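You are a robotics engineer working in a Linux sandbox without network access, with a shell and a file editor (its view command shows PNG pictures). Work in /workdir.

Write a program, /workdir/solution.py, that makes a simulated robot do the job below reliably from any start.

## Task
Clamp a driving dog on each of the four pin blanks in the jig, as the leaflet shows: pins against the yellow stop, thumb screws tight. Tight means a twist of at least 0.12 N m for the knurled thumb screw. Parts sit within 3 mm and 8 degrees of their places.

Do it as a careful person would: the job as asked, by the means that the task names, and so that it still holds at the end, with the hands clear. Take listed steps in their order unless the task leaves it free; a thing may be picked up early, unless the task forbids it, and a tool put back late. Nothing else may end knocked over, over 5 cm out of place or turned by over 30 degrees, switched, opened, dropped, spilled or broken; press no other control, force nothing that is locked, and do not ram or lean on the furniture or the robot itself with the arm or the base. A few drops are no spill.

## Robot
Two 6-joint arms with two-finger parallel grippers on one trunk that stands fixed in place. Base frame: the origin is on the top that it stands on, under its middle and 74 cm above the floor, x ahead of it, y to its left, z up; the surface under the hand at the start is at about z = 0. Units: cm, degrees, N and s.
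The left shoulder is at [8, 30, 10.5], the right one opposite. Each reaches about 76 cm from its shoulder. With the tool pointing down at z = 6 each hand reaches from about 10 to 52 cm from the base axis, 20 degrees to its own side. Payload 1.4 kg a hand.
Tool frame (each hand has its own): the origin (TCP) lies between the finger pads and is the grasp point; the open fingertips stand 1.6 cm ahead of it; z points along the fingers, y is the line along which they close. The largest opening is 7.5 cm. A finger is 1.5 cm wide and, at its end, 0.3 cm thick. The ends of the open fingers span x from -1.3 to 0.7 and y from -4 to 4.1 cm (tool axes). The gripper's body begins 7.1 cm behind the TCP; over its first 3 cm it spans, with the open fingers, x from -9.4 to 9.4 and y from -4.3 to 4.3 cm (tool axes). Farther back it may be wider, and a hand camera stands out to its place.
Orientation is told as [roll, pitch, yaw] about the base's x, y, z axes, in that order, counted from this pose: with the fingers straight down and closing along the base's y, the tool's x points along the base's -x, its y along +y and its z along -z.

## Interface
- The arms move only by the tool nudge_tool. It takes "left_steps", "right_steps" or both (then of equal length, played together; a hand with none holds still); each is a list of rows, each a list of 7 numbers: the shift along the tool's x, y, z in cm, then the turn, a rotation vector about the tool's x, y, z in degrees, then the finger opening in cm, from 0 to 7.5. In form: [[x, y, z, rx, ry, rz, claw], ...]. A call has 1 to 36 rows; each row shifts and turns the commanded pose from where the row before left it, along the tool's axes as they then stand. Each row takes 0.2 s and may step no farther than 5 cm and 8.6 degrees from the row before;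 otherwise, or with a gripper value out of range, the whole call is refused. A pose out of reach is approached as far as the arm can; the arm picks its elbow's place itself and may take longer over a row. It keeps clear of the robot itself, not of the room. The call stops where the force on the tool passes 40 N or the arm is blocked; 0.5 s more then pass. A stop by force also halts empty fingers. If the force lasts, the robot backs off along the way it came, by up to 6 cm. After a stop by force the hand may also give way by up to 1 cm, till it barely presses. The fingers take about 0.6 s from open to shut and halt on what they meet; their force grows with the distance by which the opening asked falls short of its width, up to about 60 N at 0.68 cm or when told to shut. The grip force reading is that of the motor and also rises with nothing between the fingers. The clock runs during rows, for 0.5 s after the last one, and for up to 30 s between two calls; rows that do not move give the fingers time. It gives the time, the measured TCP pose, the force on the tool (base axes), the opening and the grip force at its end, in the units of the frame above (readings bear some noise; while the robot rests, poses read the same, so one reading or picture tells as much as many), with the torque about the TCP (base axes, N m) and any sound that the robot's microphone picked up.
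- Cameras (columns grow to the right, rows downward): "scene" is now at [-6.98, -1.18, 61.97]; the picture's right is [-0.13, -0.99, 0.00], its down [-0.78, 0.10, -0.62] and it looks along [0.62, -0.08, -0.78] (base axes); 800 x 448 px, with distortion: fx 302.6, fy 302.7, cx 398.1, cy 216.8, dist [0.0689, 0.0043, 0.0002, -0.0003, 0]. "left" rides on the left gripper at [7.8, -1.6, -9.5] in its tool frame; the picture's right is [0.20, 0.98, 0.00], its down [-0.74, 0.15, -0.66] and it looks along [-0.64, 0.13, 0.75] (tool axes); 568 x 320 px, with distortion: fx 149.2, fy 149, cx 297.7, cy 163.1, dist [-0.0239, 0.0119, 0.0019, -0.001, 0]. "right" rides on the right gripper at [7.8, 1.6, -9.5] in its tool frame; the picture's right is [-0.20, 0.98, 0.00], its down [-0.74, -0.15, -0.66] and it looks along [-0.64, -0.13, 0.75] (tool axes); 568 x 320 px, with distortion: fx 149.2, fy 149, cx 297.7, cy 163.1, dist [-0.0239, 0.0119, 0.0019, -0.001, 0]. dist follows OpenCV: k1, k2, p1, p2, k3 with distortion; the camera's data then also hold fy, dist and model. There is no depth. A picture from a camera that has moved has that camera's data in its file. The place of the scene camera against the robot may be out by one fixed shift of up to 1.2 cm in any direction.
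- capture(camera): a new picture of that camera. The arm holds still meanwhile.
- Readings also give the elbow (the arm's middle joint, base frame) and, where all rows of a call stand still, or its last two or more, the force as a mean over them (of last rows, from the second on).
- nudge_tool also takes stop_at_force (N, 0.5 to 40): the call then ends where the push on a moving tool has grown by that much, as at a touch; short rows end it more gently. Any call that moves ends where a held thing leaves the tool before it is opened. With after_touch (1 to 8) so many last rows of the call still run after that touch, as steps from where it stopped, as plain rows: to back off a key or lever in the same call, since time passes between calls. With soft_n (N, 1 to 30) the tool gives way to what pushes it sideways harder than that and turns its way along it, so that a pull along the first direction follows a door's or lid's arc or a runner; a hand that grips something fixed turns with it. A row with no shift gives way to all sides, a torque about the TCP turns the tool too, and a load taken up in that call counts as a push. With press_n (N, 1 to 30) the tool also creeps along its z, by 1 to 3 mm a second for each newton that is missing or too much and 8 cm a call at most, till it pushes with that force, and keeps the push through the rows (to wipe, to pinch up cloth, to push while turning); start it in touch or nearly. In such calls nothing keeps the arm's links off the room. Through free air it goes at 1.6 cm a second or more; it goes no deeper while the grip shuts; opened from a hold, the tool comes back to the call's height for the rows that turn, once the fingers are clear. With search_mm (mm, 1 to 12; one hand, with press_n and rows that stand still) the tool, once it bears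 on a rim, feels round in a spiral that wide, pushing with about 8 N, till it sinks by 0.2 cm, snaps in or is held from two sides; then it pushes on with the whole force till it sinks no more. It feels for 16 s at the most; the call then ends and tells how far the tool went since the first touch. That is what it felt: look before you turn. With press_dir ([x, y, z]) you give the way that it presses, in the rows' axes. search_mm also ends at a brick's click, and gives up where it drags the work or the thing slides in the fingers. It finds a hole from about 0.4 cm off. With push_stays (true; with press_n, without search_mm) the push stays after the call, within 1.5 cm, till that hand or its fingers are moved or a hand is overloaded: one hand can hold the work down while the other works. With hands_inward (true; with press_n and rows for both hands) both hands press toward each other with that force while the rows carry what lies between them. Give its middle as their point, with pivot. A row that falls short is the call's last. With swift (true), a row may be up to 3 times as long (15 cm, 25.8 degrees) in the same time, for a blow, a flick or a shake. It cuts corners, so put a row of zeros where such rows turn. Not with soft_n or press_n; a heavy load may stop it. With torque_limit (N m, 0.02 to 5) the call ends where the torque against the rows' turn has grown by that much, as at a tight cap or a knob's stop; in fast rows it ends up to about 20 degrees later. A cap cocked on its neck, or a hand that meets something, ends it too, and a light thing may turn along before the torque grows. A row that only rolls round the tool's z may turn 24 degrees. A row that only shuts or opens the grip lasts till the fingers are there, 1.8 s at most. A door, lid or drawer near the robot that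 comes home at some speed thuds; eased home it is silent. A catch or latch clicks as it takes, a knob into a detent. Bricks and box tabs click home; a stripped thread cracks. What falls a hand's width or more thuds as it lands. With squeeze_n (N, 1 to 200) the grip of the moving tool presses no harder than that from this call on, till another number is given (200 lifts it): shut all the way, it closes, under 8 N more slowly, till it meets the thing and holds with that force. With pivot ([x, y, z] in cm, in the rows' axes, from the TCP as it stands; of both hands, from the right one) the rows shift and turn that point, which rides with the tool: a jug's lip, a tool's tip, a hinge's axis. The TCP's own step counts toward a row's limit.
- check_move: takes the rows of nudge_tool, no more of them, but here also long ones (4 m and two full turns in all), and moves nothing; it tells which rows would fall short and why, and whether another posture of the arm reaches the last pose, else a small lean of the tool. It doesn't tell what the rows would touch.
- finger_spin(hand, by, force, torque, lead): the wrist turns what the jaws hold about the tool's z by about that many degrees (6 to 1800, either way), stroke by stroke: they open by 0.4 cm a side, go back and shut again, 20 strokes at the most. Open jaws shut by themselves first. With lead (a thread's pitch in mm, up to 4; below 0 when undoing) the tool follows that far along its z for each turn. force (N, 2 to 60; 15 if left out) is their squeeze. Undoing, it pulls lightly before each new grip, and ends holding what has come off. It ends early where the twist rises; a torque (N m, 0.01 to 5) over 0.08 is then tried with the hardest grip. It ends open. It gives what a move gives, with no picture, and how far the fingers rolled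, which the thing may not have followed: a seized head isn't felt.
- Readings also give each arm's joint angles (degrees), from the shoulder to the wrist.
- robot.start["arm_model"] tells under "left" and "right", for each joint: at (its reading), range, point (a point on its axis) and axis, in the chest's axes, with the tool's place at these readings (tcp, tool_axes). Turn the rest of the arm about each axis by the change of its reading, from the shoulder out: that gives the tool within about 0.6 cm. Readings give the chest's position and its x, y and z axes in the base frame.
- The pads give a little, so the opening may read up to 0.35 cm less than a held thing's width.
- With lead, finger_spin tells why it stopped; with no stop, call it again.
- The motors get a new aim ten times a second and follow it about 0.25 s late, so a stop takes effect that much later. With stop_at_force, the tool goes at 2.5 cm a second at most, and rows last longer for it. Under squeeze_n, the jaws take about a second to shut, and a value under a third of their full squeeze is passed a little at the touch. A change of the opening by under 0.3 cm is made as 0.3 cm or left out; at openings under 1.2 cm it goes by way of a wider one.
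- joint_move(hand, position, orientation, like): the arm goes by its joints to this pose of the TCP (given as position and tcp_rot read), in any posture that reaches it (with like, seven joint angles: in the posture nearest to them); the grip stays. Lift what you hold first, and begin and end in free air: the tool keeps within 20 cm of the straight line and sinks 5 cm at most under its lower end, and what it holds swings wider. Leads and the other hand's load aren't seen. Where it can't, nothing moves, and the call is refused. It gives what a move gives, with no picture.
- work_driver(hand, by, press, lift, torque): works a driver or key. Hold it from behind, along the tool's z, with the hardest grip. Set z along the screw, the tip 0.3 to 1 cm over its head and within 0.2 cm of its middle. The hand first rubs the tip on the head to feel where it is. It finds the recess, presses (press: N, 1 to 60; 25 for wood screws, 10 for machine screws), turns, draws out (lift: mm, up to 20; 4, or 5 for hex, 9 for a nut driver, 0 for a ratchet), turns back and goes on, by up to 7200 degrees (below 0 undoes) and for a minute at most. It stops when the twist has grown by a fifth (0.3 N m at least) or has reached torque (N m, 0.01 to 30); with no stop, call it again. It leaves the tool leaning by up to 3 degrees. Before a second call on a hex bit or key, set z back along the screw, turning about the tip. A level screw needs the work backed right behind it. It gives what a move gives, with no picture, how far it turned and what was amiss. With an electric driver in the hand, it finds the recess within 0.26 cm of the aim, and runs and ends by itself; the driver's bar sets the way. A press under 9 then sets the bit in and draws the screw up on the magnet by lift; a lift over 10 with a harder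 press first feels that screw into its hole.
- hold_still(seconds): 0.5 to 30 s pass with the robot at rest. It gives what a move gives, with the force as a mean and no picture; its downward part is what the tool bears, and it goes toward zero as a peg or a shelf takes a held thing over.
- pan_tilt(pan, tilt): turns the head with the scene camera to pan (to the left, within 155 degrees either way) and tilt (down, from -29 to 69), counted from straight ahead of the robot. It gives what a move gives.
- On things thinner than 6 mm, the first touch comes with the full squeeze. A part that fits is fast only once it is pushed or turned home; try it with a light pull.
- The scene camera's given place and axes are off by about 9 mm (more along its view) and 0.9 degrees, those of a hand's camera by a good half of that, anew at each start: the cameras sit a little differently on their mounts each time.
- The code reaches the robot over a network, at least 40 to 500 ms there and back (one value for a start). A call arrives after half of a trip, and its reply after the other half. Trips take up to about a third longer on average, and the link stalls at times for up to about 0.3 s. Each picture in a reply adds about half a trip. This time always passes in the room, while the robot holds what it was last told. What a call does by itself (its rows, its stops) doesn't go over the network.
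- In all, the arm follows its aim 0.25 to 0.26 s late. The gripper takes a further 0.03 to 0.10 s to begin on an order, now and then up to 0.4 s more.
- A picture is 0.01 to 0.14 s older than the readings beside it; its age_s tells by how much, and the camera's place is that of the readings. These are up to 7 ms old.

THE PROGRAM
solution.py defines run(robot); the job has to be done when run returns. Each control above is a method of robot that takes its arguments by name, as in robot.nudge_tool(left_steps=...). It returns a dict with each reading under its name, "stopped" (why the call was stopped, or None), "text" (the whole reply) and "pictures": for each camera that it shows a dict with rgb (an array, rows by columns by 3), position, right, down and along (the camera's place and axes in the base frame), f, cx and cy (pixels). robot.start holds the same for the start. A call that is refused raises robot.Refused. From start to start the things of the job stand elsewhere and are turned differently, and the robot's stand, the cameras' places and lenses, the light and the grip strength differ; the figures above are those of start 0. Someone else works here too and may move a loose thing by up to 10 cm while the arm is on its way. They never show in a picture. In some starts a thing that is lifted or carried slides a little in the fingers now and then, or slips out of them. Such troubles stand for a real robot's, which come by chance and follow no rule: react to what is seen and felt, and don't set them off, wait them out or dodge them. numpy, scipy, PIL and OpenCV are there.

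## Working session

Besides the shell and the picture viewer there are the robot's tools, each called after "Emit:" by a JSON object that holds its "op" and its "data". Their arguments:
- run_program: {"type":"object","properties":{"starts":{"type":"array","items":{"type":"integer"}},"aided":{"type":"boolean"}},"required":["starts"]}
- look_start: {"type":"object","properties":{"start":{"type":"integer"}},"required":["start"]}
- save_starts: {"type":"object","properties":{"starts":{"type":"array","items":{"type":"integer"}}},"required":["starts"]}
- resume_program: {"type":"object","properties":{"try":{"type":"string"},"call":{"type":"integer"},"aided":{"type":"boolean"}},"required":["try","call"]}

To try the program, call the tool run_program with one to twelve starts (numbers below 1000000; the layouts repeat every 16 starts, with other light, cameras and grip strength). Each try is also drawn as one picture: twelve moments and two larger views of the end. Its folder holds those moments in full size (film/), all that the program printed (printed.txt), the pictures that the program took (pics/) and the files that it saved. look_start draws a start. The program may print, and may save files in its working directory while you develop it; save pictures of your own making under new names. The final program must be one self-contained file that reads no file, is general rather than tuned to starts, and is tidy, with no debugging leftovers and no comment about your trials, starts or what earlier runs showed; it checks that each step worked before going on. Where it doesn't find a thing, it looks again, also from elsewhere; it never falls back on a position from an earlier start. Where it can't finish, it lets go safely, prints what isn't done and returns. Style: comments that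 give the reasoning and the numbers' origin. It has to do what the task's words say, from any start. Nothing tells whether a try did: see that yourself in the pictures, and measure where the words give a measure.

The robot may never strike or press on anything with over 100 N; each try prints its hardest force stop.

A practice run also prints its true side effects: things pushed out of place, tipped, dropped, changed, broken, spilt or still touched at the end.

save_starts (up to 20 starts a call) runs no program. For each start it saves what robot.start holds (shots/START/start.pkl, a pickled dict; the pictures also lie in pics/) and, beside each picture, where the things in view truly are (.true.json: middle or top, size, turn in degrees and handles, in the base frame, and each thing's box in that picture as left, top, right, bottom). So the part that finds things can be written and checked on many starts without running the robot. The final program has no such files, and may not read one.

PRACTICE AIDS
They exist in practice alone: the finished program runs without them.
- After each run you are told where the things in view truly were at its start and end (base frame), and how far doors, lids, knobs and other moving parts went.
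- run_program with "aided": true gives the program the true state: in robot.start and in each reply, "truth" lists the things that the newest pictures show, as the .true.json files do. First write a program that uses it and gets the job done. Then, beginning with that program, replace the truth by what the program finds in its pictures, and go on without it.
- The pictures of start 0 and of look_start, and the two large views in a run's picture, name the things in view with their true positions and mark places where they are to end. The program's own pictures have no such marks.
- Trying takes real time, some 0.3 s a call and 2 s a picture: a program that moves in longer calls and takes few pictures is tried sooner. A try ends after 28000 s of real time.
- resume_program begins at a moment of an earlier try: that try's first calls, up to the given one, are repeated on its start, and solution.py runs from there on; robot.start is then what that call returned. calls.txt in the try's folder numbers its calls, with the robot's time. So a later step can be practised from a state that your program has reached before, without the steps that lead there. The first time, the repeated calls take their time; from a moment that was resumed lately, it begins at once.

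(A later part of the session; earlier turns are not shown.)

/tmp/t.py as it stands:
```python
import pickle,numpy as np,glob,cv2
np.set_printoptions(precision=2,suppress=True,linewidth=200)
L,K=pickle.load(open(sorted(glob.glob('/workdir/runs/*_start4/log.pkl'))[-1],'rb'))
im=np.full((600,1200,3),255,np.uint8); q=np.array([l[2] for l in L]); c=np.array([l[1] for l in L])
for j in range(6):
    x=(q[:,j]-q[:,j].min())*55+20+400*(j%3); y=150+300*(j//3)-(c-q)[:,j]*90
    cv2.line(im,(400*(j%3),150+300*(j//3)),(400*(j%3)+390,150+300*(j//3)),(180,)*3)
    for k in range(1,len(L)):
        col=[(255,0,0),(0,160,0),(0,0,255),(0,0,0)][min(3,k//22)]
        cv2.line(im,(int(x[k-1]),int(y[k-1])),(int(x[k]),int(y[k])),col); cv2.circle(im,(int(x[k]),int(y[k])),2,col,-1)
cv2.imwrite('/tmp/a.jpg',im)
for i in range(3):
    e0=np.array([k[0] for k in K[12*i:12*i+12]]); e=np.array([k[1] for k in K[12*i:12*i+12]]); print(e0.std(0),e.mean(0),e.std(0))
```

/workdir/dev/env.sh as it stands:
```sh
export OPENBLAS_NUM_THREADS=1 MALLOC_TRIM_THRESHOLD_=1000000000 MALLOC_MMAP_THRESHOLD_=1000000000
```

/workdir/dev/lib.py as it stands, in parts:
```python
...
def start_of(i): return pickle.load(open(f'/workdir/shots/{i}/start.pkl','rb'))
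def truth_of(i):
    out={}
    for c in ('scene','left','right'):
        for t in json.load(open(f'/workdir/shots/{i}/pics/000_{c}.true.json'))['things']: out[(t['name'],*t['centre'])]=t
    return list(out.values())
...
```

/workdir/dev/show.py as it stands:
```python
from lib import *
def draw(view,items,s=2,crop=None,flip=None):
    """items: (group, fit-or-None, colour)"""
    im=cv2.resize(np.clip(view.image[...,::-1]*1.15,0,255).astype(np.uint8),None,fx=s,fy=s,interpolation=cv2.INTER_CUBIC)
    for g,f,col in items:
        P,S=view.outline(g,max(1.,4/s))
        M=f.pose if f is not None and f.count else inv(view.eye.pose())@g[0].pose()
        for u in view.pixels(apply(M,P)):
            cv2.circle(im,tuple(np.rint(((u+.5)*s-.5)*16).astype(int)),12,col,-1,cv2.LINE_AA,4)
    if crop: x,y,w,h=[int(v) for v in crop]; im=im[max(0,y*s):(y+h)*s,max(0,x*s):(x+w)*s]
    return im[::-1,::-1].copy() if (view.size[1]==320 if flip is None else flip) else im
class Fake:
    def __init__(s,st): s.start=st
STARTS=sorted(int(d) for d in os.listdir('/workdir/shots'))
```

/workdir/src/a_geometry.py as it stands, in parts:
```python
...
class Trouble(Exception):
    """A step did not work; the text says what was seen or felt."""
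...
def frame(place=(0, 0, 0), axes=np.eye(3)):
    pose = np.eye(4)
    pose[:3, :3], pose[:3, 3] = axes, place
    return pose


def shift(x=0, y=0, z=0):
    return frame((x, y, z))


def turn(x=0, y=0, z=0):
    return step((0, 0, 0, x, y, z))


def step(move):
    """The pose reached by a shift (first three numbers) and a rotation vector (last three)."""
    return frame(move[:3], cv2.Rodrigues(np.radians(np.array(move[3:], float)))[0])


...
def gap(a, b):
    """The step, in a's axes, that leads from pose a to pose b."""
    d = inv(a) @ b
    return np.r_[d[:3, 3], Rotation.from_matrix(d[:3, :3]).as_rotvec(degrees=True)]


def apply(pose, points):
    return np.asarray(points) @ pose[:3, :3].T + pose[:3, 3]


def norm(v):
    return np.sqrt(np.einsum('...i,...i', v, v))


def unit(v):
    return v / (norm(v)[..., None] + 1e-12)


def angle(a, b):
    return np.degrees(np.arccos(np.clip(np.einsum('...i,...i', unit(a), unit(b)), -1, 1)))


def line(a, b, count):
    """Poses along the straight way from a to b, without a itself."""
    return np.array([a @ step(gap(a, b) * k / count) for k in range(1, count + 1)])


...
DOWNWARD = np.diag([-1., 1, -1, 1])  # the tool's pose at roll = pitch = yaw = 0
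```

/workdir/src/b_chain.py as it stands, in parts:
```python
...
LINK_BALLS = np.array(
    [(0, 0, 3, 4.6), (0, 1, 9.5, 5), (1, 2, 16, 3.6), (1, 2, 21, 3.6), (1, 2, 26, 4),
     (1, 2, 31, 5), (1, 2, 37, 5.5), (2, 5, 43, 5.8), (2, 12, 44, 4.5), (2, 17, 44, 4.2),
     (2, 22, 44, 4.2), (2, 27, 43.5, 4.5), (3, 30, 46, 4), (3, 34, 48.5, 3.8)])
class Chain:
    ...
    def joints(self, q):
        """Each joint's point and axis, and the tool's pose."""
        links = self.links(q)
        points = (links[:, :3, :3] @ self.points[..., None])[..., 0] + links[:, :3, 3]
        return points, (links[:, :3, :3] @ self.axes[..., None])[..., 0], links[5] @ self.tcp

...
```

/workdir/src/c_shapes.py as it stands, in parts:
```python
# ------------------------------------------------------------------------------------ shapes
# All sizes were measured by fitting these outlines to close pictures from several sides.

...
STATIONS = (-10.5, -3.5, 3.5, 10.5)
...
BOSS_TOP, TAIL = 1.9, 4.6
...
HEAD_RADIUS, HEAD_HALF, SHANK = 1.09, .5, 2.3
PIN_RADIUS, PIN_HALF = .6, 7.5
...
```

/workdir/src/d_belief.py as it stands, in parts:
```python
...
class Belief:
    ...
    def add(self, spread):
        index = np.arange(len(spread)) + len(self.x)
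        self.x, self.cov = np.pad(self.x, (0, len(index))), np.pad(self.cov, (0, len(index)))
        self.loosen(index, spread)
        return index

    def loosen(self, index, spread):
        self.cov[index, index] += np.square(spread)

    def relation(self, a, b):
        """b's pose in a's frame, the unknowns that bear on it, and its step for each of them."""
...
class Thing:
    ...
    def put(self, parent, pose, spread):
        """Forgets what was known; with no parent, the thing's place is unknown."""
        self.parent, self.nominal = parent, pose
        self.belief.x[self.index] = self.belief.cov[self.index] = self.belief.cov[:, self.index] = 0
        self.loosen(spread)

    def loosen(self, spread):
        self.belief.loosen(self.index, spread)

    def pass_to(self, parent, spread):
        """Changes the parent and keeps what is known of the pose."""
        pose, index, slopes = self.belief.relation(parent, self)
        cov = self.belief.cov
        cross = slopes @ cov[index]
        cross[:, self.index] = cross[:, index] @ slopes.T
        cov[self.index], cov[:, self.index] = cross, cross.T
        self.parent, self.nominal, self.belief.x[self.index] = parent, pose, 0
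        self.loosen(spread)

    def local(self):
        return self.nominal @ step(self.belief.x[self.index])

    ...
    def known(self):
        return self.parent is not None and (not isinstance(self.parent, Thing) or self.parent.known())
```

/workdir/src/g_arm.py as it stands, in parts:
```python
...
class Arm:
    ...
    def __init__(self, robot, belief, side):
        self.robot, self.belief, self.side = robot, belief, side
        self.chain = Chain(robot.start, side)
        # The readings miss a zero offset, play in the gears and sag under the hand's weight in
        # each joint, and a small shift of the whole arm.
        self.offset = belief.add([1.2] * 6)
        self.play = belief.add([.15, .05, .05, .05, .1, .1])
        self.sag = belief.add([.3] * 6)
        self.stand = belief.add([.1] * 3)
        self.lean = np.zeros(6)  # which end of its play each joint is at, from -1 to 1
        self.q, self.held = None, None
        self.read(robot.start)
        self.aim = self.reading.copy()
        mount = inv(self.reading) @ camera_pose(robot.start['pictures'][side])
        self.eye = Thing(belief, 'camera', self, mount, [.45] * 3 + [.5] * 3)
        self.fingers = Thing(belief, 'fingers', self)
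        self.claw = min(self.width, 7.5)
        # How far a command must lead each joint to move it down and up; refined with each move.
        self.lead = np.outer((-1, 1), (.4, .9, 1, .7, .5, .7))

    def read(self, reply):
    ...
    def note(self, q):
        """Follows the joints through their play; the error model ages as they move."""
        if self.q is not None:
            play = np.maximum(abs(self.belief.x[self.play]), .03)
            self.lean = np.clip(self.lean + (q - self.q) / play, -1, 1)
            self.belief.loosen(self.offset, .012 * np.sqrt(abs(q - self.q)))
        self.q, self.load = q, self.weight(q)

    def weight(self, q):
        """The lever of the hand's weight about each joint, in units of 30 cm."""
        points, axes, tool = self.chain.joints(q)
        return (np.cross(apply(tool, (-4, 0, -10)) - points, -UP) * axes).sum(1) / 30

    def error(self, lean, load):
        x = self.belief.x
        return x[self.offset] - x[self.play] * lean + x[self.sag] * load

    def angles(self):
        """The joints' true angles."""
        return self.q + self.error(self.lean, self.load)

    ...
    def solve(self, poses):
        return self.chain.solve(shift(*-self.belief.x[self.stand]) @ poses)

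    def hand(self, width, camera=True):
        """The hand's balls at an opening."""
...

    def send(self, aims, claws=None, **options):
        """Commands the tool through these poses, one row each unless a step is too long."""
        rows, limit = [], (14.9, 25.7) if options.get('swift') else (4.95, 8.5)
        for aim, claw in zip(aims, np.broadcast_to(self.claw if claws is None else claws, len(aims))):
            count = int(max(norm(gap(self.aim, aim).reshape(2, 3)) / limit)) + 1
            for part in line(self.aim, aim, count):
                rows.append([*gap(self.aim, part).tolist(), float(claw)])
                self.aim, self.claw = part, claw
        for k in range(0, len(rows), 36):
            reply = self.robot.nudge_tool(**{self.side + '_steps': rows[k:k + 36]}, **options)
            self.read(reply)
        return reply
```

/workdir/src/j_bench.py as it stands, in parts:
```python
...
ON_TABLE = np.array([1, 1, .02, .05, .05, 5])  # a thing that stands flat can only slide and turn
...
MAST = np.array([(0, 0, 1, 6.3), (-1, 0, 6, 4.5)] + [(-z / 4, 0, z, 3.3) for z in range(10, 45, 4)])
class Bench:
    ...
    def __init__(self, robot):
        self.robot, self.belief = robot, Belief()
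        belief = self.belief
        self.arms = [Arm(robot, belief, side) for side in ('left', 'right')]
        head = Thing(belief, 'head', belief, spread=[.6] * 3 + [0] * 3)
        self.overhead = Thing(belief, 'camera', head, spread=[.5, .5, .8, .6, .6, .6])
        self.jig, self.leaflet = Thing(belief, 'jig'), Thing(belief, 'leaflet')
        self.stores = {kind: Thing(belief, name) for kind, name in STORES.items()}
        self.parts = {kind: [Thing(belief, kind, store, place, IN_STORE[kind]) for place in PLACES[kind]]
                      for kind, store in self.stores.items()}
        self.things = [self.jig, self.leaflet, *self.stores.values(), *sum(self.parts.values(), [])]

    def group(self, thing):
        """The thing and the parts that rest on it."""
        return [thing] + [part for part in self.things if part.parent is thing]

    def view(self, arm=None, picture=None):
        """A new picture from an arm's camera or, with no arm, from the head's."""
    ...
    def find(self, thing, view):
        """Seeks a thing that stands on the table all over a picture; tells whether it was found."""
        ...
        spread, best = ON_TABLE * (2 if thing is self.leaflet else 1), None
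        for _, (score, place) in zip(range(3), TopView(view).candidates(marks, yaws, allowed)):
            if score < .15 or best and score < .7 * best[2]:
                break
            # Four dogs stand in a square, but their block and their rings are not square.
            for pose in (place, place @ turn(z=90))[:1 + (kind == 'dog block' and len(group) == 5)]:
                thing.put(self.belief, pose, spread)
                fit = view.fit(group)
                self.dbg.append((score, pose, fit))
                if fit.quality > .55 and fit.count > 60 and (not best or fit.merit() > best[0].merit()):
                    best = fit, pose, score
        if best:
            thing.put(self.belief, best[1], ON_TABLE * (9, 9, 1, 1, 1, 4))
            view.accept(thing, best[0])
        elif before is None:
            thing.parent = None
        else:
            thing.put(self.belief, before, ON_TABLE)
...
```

View /tmp/a.jpg

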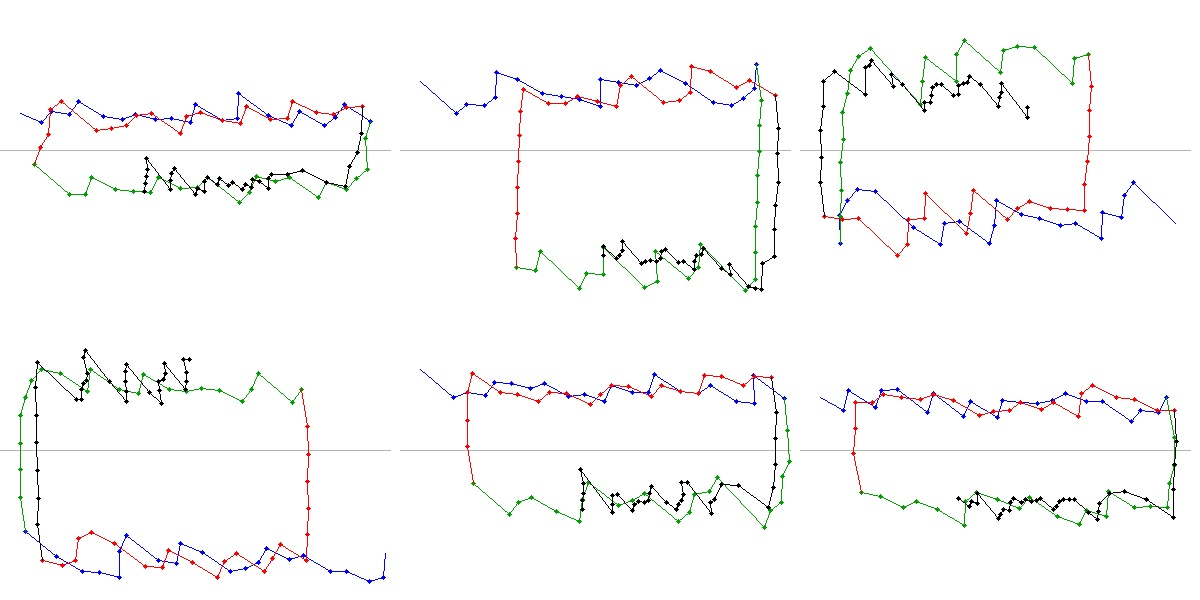

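```bash
cd /workdir; cat >> /tmp/t.py <<'E'
for k in K[12:16]+K[24:30]: print(*k)
E
python /tmp/t.py | tail -10; tail -4 runs/009_start4/calls.txt | cut -c1-300
```

```text
[-0.12 -0.75  0.88  1.07  0.75 -0.51] [ 0.2   0.13 -0.27  0.09  0.27  0.27]
[-0.18 -0.73 -1.06  0.9   0.9   1.26] [ 0.22  0.29 -0.32  0.15  0.21  0.29]
[-0.16  1.12  0.95 -0.98 -0.68  1.33] [ 0.11  0.23 -0.37  0.04  0.06  0.22]
[0.69 1.14 1.15 0.93 0.97 1.36] [ 0.16  0.33 -0.53  0.19  0.27  0.15]
[ 0.31  1.34  0.47 -0.63  1.11  1.22] [ 0.39  0.49 -0.24 -0.2   0.58  0.46]
[ 0.84 -0.63 -1.03  0.72 -0.43  1.31] [ 0.54  0.62  0.03 -0.14  0.4   0.37]
[ 1.02  1.17 -0.83  0.73 -0.39  1.52] [ 0.54  0.63 -0.21 -0.04  0.48  0.65]
[ 0.25 -0.82  1.18  0.91  1.28 -0.03] [ 0.47  0.51 -0.33 -0.24  0.49  0.45]
[ 0.78  1.53 -1.04 -1.12  1.28  1.16] [ 0.43  0.46 -0.11 -0.27  0.52  0.44]
[ 0.29 -0.75 -0.9  -1.35  1.3  -0.26] [ 0.32  0.61 -0.08 -0.29  0.47  0.34]
205 291.0 s nudge_tool
206 292.0 s nudge_tool
207 293.1 s nudge_tool
208 296.4 s nudge_tool
```

```bash
cd /workdir/src && python - <<'E'
s=open('d_belief.py').read()
a=s.index("    def pass_to("); b=s.index("    def local(")
s=s[:a]+'''    def pass_to(self, parent, spread, snap=None):
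        """Changes the parent and keeps what is known of the pose.

        snap turns that pose into the one that the new parent enforces, and also gives the
        directions (rows of steps) in which it does.
        """
        pose, index, slopes = self.belief.relation(parent, self)
        if snap:
            pose, fixed = snap(pose)
            slopes = slopes - fixed.T @ fixed @ slopes
        cov = self.belief.cov
        cross = slopes @ cov[index]
        cross[:, self.index] = cross[:, index] @ slopes.T
        cov[self.index], cov[:, self.index] = cross, cross.T
        self.parent, self.nominal, self.belief.x[self.index] = parent, pose, 0
        self.loosen(spread)

'''+s[b:]
open('d_belief.py','w').write(s)

s=open('g_arm.py').read()
s=s.replace("""        self.sag = belief""","""        belief.x[self.play] = .1, .03, .03, .03, .05, .05
        self.sag = belief""").replace("belief.add([.15, .05, .05, .05, .1, .1])","belief.add([.07, .04, .04, .04, .05, .05])")
s=s.replace("        self.q, self.held = None, None\n","        self.q, self.held, self.squeeze = None, None, 200\n")
s=s.replace("        self.aim = self.reading.copy()\n","        self.aim, self.rest = self.reading, self.q  # the commanded pose, and the same in angles\n")
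s=s.replace("(.4, .9, 1, .7, .5, .7))","(.45, 1.05, 1.05, .95, .7, .7))")
a=s.index("    def send(")
s=s[:a]+'''    def send(self, commands, claws=None, **options):
        """Sends joint commands as rows of tool steps, keeping exact track of the commanded pose."""
        rows, limit = [], (14.9, 25.6) if options.get('swift') else (4.95, 8.4)
        claws = np.broadcast_to(self.claw if claws is None else claws, len(commands))
        for aim, claw in zip(self.chain.tool(np.array(commands)), claws):
            count = int(max(norm(gap(self.aim, aim).reshape(2, 3)) / limit)) + 1
            for part in line(self.aim, aim, count):
                row = np.rint(gap(self.aim, part) * np.repeat((100, 10), 3)) / np.repeat((100, 10), 3)
                rows.append([*row.tolist(), float(claw)])
                self.aim, self.claw = self.aim @ step(row), claw
        self.rest = commands[-1]
        for k in range(0, len(rows), 36):
            reply = self.robot.nudge_tool(**{self.side + '_steps': rows[k:k + 36]}, **options)
            if reply['stopped'] or 'out of reach' in reply['text']:
                self.read(reply)
                self.resync()
                raise Trouble(f"the {self.side} arm stopped: {reply['stopped'] or 'out of reach'}")
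        return reply

    def resync(self):
        """After a stop the commanded pose is unknown; a move to where the hand stands sets it anew."""
        place = self.reading[:3, 3].tolist()
        axes = Rotation.from_matrix((self.reading @ DOWNWARD)[:3, :3]).as_euler('xyz', degrees=True)
        self.aim, self.rest = self.reading, self.q
        try:
            self.read(self.robot.joint_move(hand=self.side, position=place, orientation=axes.tolist()))
        except self.robot.Refused:
            pass

    def move(self, postures, hold=1, free=True, claws=None, **options):
        """Leads the joints through true postures, one a row, and returns how far each fell short.

        A joint moves only while its command leads it by more than its friction takes, so the
        command runs ahead of each moving joint. In the last row it drops back, or the joint
        would creep on. In free air, what the joints fall short by corrects the lead.
        """
        at, lean, way = self.angles(), self.lean, np.zeros(6)
        begin, command, commands, readings = self.q, self.rest, [], []
        for goal in postures:
            moving = abs(goal - at) > .03
            way = np.where(moving, np.sign(goal - at), way)
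            at, lean = np.where(moving, goal, at), np.where(moving, way, lean)
            readings.append(at - self.error(lean, self.weight(goal)))
            lead = np.where(way > 0, self.lead[1], self.lead[0])
            command = np.where(moving, readings[-1] + lead, command)
            commands.append(command)
        rest = np.where(way == 0, command, readings[-1] + .3 * lead + .7 * self.lead.mean(0))
        if claws is not None:
            claws = np.r_[claws, [claws[-1]] * (hold + 1)]
        reply = self.send(commands + [command] * hold + [rest], claws, **options)
        for q in readings[:-1]:
            self.note(q)
        self.read(reply)
        short = (readings[-1] - self.q) * abs(way)
        if free:
            stuck = (abs(self.q - begin) < .04) & (short * way > 0)
            change = np.clip(.5 * short + .06 * way * stuck, -.25, .25)
            self.lead += change * np.array([way < 0, way > 0])
        return short

    def glide(self, path, pace=1., **options):
        """Follows a chain of postures at an even speed, starting and ending gently."""
        path = np.r_[[self.angles()], path]
        tools = self.chain.tool(path)
        steps = np.array([norm(gap(a, b).reshape(2, 3)) for a, b in zip(tools, tools[1:])])
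        effort = np.r_[0, np.cumsum((steps / (4.2, 7)).max(1) + 1e-6)] / pace
        count = int(effort[-1] + 1.8)
        speeds = np.minimum(np.minimum(np.arange(count) + 1, count - np.arange(count)), 2)
        marks = np.cumsum(speeds) / speeds.sum() * effort[-1]
        return self.move(np.transpose([np.interp(marks, effort, joint) for joint in path.T]), **options)

    def straight(self, goal, pace=.3, **options):
        """Takes the tool to a pose along a straight line."""
        path = self.solve(line(self.pose(), goal, 8))
        if self.chain.margin(path).min() < -3:
            raise Trouble(f'the {self.side} hand cannot reach along that line')
        return self.glide(path, pace, **options)

    def posture_for(self, point, target, joints):
        """The posture that brings a point of the tool nearest to a target by these joints alone."""
        q, target = self.angles(), target - self.belief.x[self.stand]
        for _ in range(4):
            points, axes, tool = self.chain.joints(q)
            tip = apply(tool, point)
            levers = np.radians(np.cross(axes, tip - points))[joints].T
            rows = [2] if len(joints) == 1 else [0, 1, 2]  # one joint alone only sets the height
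            q[joints] += np.linalg.lstsq(levers[rows], (target - tip)[rows], rcond=.05)[0]
        return q

    def place_of(self, point, q):
        return apply(self.chain.tool(q), point) + self.belief.x[self.stand]

    def trim(self, point, target, within, level=False):
        """Lines a point of the tool up with a target, and returns the miss that is left.

        Each joint slips in jerks of some 0.2 degrees. That is 2 mm for the large ones but under
        1 mm for the wrist, so the wrist does the aiming. The shoulder moves the hand almost
        straight up and down. It only follows if level is asked for; otherwise the aim is at
        the spot where the point will arrive once the shoulder alone lowers it.
        """
        for attempt in range(10):
            q = self.angles()
            miss = self.place_of(point, self.posture_for(point, target, [1])) - target
            high = level and abs(self.place_of(point, q)[2] - target[2]) > 1.5 * within
            if norm(miss) < within * (1 + attempt / 15) and not high or attempt == 9:
                return norm(miss)
            upright = self.pose()[2, 2] < -.45  # a level tool's wrist cannot move it outward
            goal = self.posture_for(point, target, [1, 3 if upright else 2, 4])
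            goal = np.where(abs(goal - q) > (9, 0, .6 * within, 1.2 * within, 1.5 * within, 9), goal, q)
            if not high:
                goal[1] = q[1]
            self.move([goal], hold=int(abs(goal - q).max() > .25))

    def grip(self, squeeze):
        """Shuts the fingers with a force and returns the opening they come to rest at."""
        self.read(self.send([self.rest] * 4, 0, squeeze_n=squeeze))
        return self.width

    def open(self, width):
        self.read(self.send([self.rest] * 2, width))


'''
open('g_arm.py','w').write(s)
E
cat > h_room.py <<'E'
# ---------------------------------------------------------------------------- keeping clear

FAR = 4.  # clearances beyond this are all the same
LEVERS = np.array([.75, .75, .6, .42, .3, .17])  # cm that the hand moves for a degree of each joint


class Room:
    """What one arm has to keep clear of, and ways through it."""

    def __init__(self, bench, arm, width, skip=(), alone=False, loaded=False):
        self.arm, self.hand, self.ground = arm, arm.hand(width), bench.ground()
        if loaded and arm.held:
            balls = PART_BALLS[arm.held.kind]
            self.hand = np.r_[self.hand, np.c_[apply(arm.held.local(), balls[:, :3]), balls[:, 3]]]
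        # The leaflet is light and only roughly known, and the robot stops well short of itself.
        self.solids = []
        for thing in bench.things:
            if thing.known() and thing not in skip and thing is not arm.held:
                pose, pad = thing.pose(), 1.5 * (thing is bench.leaflet)
                self.solids += [(pose @ middle, half, round_, pad) for middle, half, round_ in thing.shape.bounds]
        self.balls = MAST + (0, 0, 0, 2)
        for other in bench.arms:
            if other is not arm:
                centres, radii = other.chain.balls(other.angles(), other.hand(other.width)[::3])
                self.balls = np.r_[self.balls, np.c_[centres, radii + 5][:2 if alone else None]]
        self.middles = np.array([pose[:3, 3] for pose, *_ in self.solids]).reshape(-1, 3)
        self.extents = np.array([abs(pose[:3, :3]) @ half + pad for pose, half, _, pad in self.solids]).reshape(-1, 3)

    def clearance(self, postures, floor=0.):
        """The least distance from the arm to anything, for each posture."""
        centres, radii = self.arm.chain.balls(postures, self.hand)
        centres = centres + self.arm.belief.x[self.arm.stand]
        links = len(LINK_BALLS)
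        least = np.minimum((centres[:, links:, 2] - radii[links:]).min(1) - floor, FAR)
        for ours, others, sizes in ((slice(2, None), self.balls[None, :, :3], self.balls[:, 3]),
                                    (slice(links, None), centres[:, :6], radii[:6] + 1.5)):
            a = centres[:, ours]
            squares = norm(a)[..., None] ** 2 + norm(others)[:, None] ** 2 - 2 * a @ others.transpose(0, 2, 1)
            least = np.minimum(least, (np.sqrt(abs(squares)) - radii[ours, None] - sizes).min((1, 2)))
        low, high = (centres - radii[:, None]).min(1) - FAR, (centres + radii[:, None]).max(1) + FAR
        for (pose, half, round_, pad), middle, extent in zip(self.solids, self.middles, self.extents):
            near = np.flatnonzero(((low < middle + extent) & (high > middle - extent)).all(1))
            which, ball = np.nonzero(centres[near, :, 2] - radii < middle[2] + extent[2] + FAR)
            if len(which):
                out = abs((centres[near[which], ball] - middle) @ pose[:3, :3])
                if round_:
                    out[:, 0], out[:, 1] = norm(out[:, :2]), 0
                out -= half
                np.minimum.at(least, near[which],
                              norm(np.maximum(out, 0)) + np.minimum(out.max(1), 0) - radii[ball] - pad)
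        return least

    def familiar(self, postures, slack=6.):
        """Whether the hand stays over ground that is known to be free of walls."""
        tool = self.arm.chain.tool(postures)
        return (tool[:, :2, 3] @ self.ground[:, :2].T + self.ground[:, 2]).max(1) < slack

    def route(self, goal):
        """Postures that lead to the goal well clear of everything: a lazily checked road map.

        The ends may lie in tight spots; the clearance asked for grows with the distance from them.
        The floor is raised by the height of a store that may not have been seen.
        """
        ends = np.array([self.arm.angles(), goal])
        tight = self.clearance(ends, 3)
        for wanted, growth in ((3.3, .25), (2.2, .12), (1.2, .05)):
            def free(postures):
                away = norm((postures[:, None] - ends) * LEVERS)
                needed = np.minimum((tight - .15 + growth * away).min(1), wanted)
                return (self.clearance(postures, 3) >= needed) & self.familiar(postures, 12)

            def between(a, b):
                return np.linspace(a, b, int(norm((b - a) * LEVERS) / 1.5) + 3)[1:]

            if free(between(*ends)[:-1]).all():
                return between(*ends)
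            rng = np.random.default_rng(0)
            share = np.clip(rng.uniform(-.3, 1.3, (600, 1)), 0, 1)
            nodes = ends[0] + share * (goal - ends[0])
            nodes += rng.normal((0, -.5, 0, 0, 0, 0), 1, nodes.shape) * rng.uniform(.1, 1, share.shape) ** 2 * 30
            nodes = nodes[self.arm.chain.margin(nodes) > 3]
            nodes = np.r_[ends, nodes[free(nodes)]]
            costs, checked = norm((nodes[:, None] - nodes) * LEVERS) + 4, set()
            for _ in range(200):
                before = dijkstra(costs, indices=0, return_predecessors=True)[1]
                if before[1] < 0:
                    break
                chain = [1]
                while chain[0] != 0:
                    chain.insert(0, before[chain[0]])
                legs = list(zip(chain, chain[1:]))
                for a, b in set(legs) - checked:
                    if free(between(nodes[a], nodes[b])[:-1]).all():
                        checked.add((a, b))
                    else:
                        costs[a, b] = costs[b, a] = 0
                if checked.issuperset(legs):
                    return np.concatenate([between(nodes[a], nodes[b]) for a, b in legs])
        raise Trouble(f'no clear way for the {self.arm.side} arm')


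E
cat >> c_shapes.py <<'E'
E
python - <<'E'
s=open('/workdir/src/c_shapes.py').read()
s=s.rstrip()+'''
# balls (x, y, z, radius) round a part that is carried
PART_BALLS = {
    'dog': np.array([(0, 0, 0, 1.8)] + [(0, 0, z, .35) for z in np.linspace(-TAIL + .3, -2, 4)]),
    'pin': np.array([(x, 0, 0, .7) for x in np.linspace(-7, 7, 13)]),
    'screw': np.array([(0, 0, 0, 1.2), (0, 0, .3 - SHANK, .35)]),
}


'''
open('/workdir/src/c_shapes.py','w').write(s)
E
cat > i_grasp.py <<'E'
# --------------------------------------------------------------------------- choosing a grasp

def grips(kind):
    """The ways to hold a part, as (tool pose in the part's frame, width held, opening, cost).

    The tool may lean about the line along which it closes; upright is best, since the camera
    then looks down the way that the part will go.
    """
    options = []
    for lean in np.arange(-67.5, 68, 7.5):
        tilted, cost = DOWNWARD @ turn(y=lean), (lean / 35) ** 2
        if kind == 'dog':
            # Flat pads on the ring's faces square it up; the tips stay above the jig's cheeks.
            options.append((turn(z=90) @ tilted @ shift(.2, 0, -1.2), 1.38, 2.5, cost))
            options += [(turn(x=roll) @ tilted @ shift(.1, 0, -.8), 3.4, 4.5, cost + 3 + abs(roll) / 15)
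                        for roll in (-30, -15, 0, 15, 30)]
        elif kind == 'screw':
            # The tips reach just past the head's underside, which is 5 mm above the block.
            options += [(tilted @ shift(.1, 0, -depth), 2 * HEAD_RADIUS, 3.2, cost + 3 * (depth - 1))
                        for depth in (1, 1.25)]
        else:
            options += [(shift(along) @ tilted @ shift(.1, 0, -.8), 2 * PIN_RADIUS, 2.3, cost + abs(along) / 5)
                        for along in np.arange(-3, 3.1, .75)]
    return options


def twins(kind):
    """The turns that leave a part looking the same, and the cost of each."""
    if kind == 'dog':
        return [(turn(z=yaw), 0) for yaw in (0, 180)]
    if kind == 'screw':
        return [(turn(z=yaw), 0) for yaw in range(0, 360, 10)]
    return [(turn(z=yaw) @ turn(x=roll), (roll / 25) ** 2) for yaw in (0, 180) for roll in range(-60, 61, 10)]


BACK = 4.5  # an empty hand comes and goes along its fingers, from this far


def best_postures(room, place, turns, holds, lift):
    """For each hold, the cost of the best way to have the part at a place, and which turn that is.

    The hand must get there along its fingers and also straight down from the height lift.
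    """
    arm = room.arm
    tools = place @ np.array([t for t, _ in turns]) @ holds[:, None]
    ways = np.stack([tools, tools @ shift(z=-BACK / 2), tools @ shift(z=-BACK), shift(z=lift) @ tools])
    postures = arm.solve(ways)
    margin = arm.chain.margin(postures).min(0)
    cost = np.where(margin > 3, 6 / np.maximum(margin, 3) + [c for _, c in turns], np.inf)
    # A wrist bent far aside aims coarsely; a stretched elbow swings wide for a small step.
    cost += np.nan_to_num(((postures[0, ..., 4] - 90) / 45) ** 2 + (30 / postures[0, ..., 2]) ** 2)
    least = np.full(cost.shape, FAR)
    for way, needed in zip(postures, (.15, .25, .6, .6)):
        fine = np.isfinite(cost)
        if fine.any():
            least[fine] = np.minimum(least[fine], room.clearance(way[fine]) - needed)
            cost[least < 0] = np.inf
    cost += 2 * np.exp(-abs(least) / .25)
    return cost.min(1), cost.argmin(1)


def snapped(kind, width):
    """How shutting fingers move a part: to their middle, and square to their pads."""
    def snap(pose):
        axis, closing = pose[:3, 2 if kind == 'screw' else 0], np.array([0., 1, 0])
        flat = kind == 'dog' and width < 2
        goal = closing * np.sign(axis[1]) if flat else unit(axis * (1, 0, 1))
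        swing = np.cross(axis, goal)
        axes = turn(*unit(swing) * angle(axis, goal))[:3, :3] @ pose[:3, :3]
        squared = [axes[0], axes[2]] if flat else [np.cross(goal, closing) @ axes]
        fixed = [np.r_[axes[1], 0, 0, 0]] + [np.r_[0, 0, 0, v] for v in squared]
        return frame(pose[:3, 3] * (1, 0, 1), axes), np.array(fixed)
    return snap


E
python - <<'E'
s=open('/workdir/src/j_bench.py').read()
s=s.replace("                self.dbg.append((score, pose, fit))\n","")
s=s.replace("""sum(self.parts.values(), [])]
""","""sum(self.parts.values(), [])]
        self.sites = [point[:2] for arm in self.arms for point in (arm.chain.base, arm.reading[:3, 3])]
""")
s=s.replace("    def group(",'''    def ground(self):
        """The region spanned by the arms' bases, the hands' first places and the things to handle.

        Walls aren't sought; none can stand within this region.
        """
        places = [thing.pose()[:2, 3] for thing in self.things if thing.known() and thing is not self.leaflet]
        return ConvexHull(self.sites + places).equations

    def group(''')
open('/workdir/src/j_bench.py','w').write(s)
E
cd /workdir; cat > dev/layouts.py <<'E'
from show import *
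LEAF={1:(55,-13,-90),4:(56.3,-13.4,-91),5:(60.2,-18.8,-103),7:(56.6,-25.1,-92),8:(54.7,-13,-97),12:(46,-26,-78)}
def bench(i,cls=None):
    st=start_of(i); b=(cls or Bench)(Fake(st)); v=b.view(None,st['pictures']['scene'])
    b.find(b.jig,v); b.find(b.leaflet,v)
    for th in b.stores.values():
        T=[x for x in truth_of(i) if x['name'].startswith(th.kind)]
        if T: th.put(b.belief,shift(*T[0]['centre'][:2])@turn(z=T[0]['yaw']),ON_TABLE)
        else: b.find(th,v)
    return b
E
cat > /tmp/t.py <<'E'
import sys; sys.path.insert(0,'/workdir/dev')
from layouts import *
for i in map(int,sys.argv[1:]):
    b=bench(i); print('layout',i,gap(np.eye(4),b.jig.pose())[[0,1,5]])
    for kind,lift,up in (('dog',4.2,5),('screw',4.5,2.5),('pin',5,3.5)):
        G=grips(kind); H=np.array([g[0] for g in G]); C0=np.array([g[3] for g in G]); T=twins(kind); t=time.time()
        for a in b.arms:
            A=[best_postures(Room(b,a,G[0][2],[p],True),p.pose(),T,H,lift)[0] for p in b.parts[kind]]
            seat={'dog':shift(0,0,5.6),'screw':shift(0,0,9.6),'pin':shift(-8.6,0,5.4)}[kind]
            B=[best_postures(Room(b,a,G[0][2]-.3,[],True),b.jig.pose()@shift(0,y)@seat,T,H,up)[0] for y in STATIONS]
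            M=np.array([[(x+y+C0).min() for y in B] for x in A])
            if np.isfinite(M).any(): print(' ',kind,a.side,'parts',M.min(1).round(1),'stations',M.min(0).round(1),'worst %.1f'%M.max(),'t%.1f'%(time.time()-t))
E
. dev/env.sh; python /tmp/t.py 4 3 12 6 > /tmp/o0 & python /tmp/t.py 0 2 14 15 > /tmp/o1; wait; cat /tmp/o0 /tmp/o1
```

```text
layout 4 [ 35.66 -16.5    0.75]
  dog right parts [1.3 1.4 1.4 1.5] stations [1.3 1.3 1.4 1.5] worst 1.6 t0.9
  screw right parts [2.  1.9 1.9 1.9] stations [1.9 1.9 2.  2.1] worst 2.3 t3.2
  pin left parts [1.1 1.1 1.1 1.2] stations [2.9 1.8 1.3 1.1] worst 3.1 t4.7
  pin right parts [inf 4.  3.  2.9] stations [2.9 2.9 2.9 3. ] worst inf t8.7
layout 3 [ 24.43 -37.4    0.29]
  dog right parts [1.3 1.4 1.5 1.6] stations [1.3 1.3 1.5 1.5] worst 1.9 t0.7
  screw right parts [1.9 1.9 1.9 1.9] stations [1.9 1.9 2.  2. ] worst 2.0 t2.3
  pin right parts [1.1 1.  1.  1. ] stations [1.  1.  5.9 2.2] worst 6.0 t10.4
layout 12 [ 25.06 -36.43   0.77]
  dog right parts [1.3 1.5 1.4 1.7] stations [1.3 1.4 1.5 1.5] worst 2.0 t0.9
  screw right parts [1.9 1.9 1.9 1.9] stations [1.9 1.9 2.  2. ] worst 2.0 t3.3
  pin left parts [3.9 4.  4.1 4.1] stations [inf inf inf 3.9] worst inf t4.2
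  pin right parts [1. 1. 1. 1.] stations [1.  1.  inf 1.5] worst inf t12.0
layout 6 [ 34.71 -37.2    0.99]
  dog right parts [1.6 2.1 1.9 2.6] stations [1.7 1.6 1.7 1.7] worst 2.8 t0.5
  screw right parts [2.  2.  2.1 2. ] stations [2. 2. 2. 2.] worst 2.1 t3.1
  pin left parts [4.1 4.  4.2 4.6] stations [inf inf 6.7 4. ] worst inf t2.5
  pin right parts [1.1 1.  0.9 1. ] stations [1.  0.9 0.9 0.9] worst 1.1 t9.5
layout 0 [ 43.52  -4.53 -89.38]
  dog left parts [2.1 2.4 2.1 2.5] stations [2.1 2.6 3.6 7.8] worst 7.9 t0.4
  dog right parts [1.4 1.4 1.4 1.4] stations [1.4 1.6 2.1 2.9] worst 7.2 t0.9
  screw left parts [2.4 2.4 2.5 2.4] stations [2.4 2.6 3.1 4.6] worst 5.0 t1.6
  screw right parts [2.4 2.2 2.4 2.2] stations [2.2 2.4 2.5 3.1] worst 3.2 t4.0
  pin left parts [inf inf inf 7.1] stations [7.1 7.2 7.4 7.9] worst inf t3.6
  pin right parts [inf inf inf 8.8] stations [ 8.8  8.9  9.3 10.2] worst inf t6.6
layout 2 [ 44.08  -4.78 -90.  ]
  dog left parts [2.3 3.2 2.3 3.4] stations [2.3 2.8 4.4 8.4] worst inf t0.3
  dog right parts [1.4 1.4 1.7 1.5] stations [1.4 1.7 2.2 3.2] worst 7.4 t0.7
  screw left parts [2.4 2.3 2.4 2.4] stations [2.3 2.5 3.1 4.1] worst 4.8 t1.5
  screw right parts [2.8 2.5 2.5 2.4] stations [2.4 2.4 2.6 3.2] worst 3.3 t3.0
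  pin left parts [inf inf inf 8.2] stations [8.2 8.4 8.5 9.3] worst inf t2.7
  pin right parts [inf inf inf 7.5] stations [7.5 7.7 8.2 9.1] worst inf t5.4
layout 14 [ 41.92  -6.01 -90.27]
  dog left parts [2.4 4.7 2.3 3.8] stations [2.3 2.8 3.8 7.8] worst inf t0.3
  dog right parts [1.3 1.3 1.4 1.4] stations [1.3 1.6 1.9 2.7] worst 7.4 t0.8
  screw left parts [2.4 2.4 2.6 2.4] stations [2.4 2.6 3.1 4.3] worst 4.7 t1.5
  screw right parts [2.5 2.3 2.4 2.2] stations [2.2 2.3 2.4 2.8] worst 2.9 t3.7
  pin left parts [inf inf inf 5.5] stations [5.5 5.6 5.8 6. ] worst inf t3.1
  pin right parts [inf inf inf 9.6] stations [ 9.6  9.7  9.8 10.3] worst inf t6.1
layout 15 [ 41.78  -5.61 -89.83]
  dog left parts [2.1 2.5 2.2 2.4] stations [2.1 2.5 3.3 7.6] worst 7.7 t0.5
  dog right parts [1.4 1.4 1.4 1.4] stations [1.4 1.6 2.  2.8] worst inf t1.0
  screw left parts [2.4 2.4 2.6 2.4] stations [2.4 2.6 3.1 4.2] worst 4.5 t2.1
  screw right parts [2.6 2.4 2.4 2.2] stations [2.2 2.3 2.5 2.8] worst 2.9 t4.0
  pin left parts [inf inf inf  5.] stations [5.  5.1 5.4 5.9] worst inf t3.5
```

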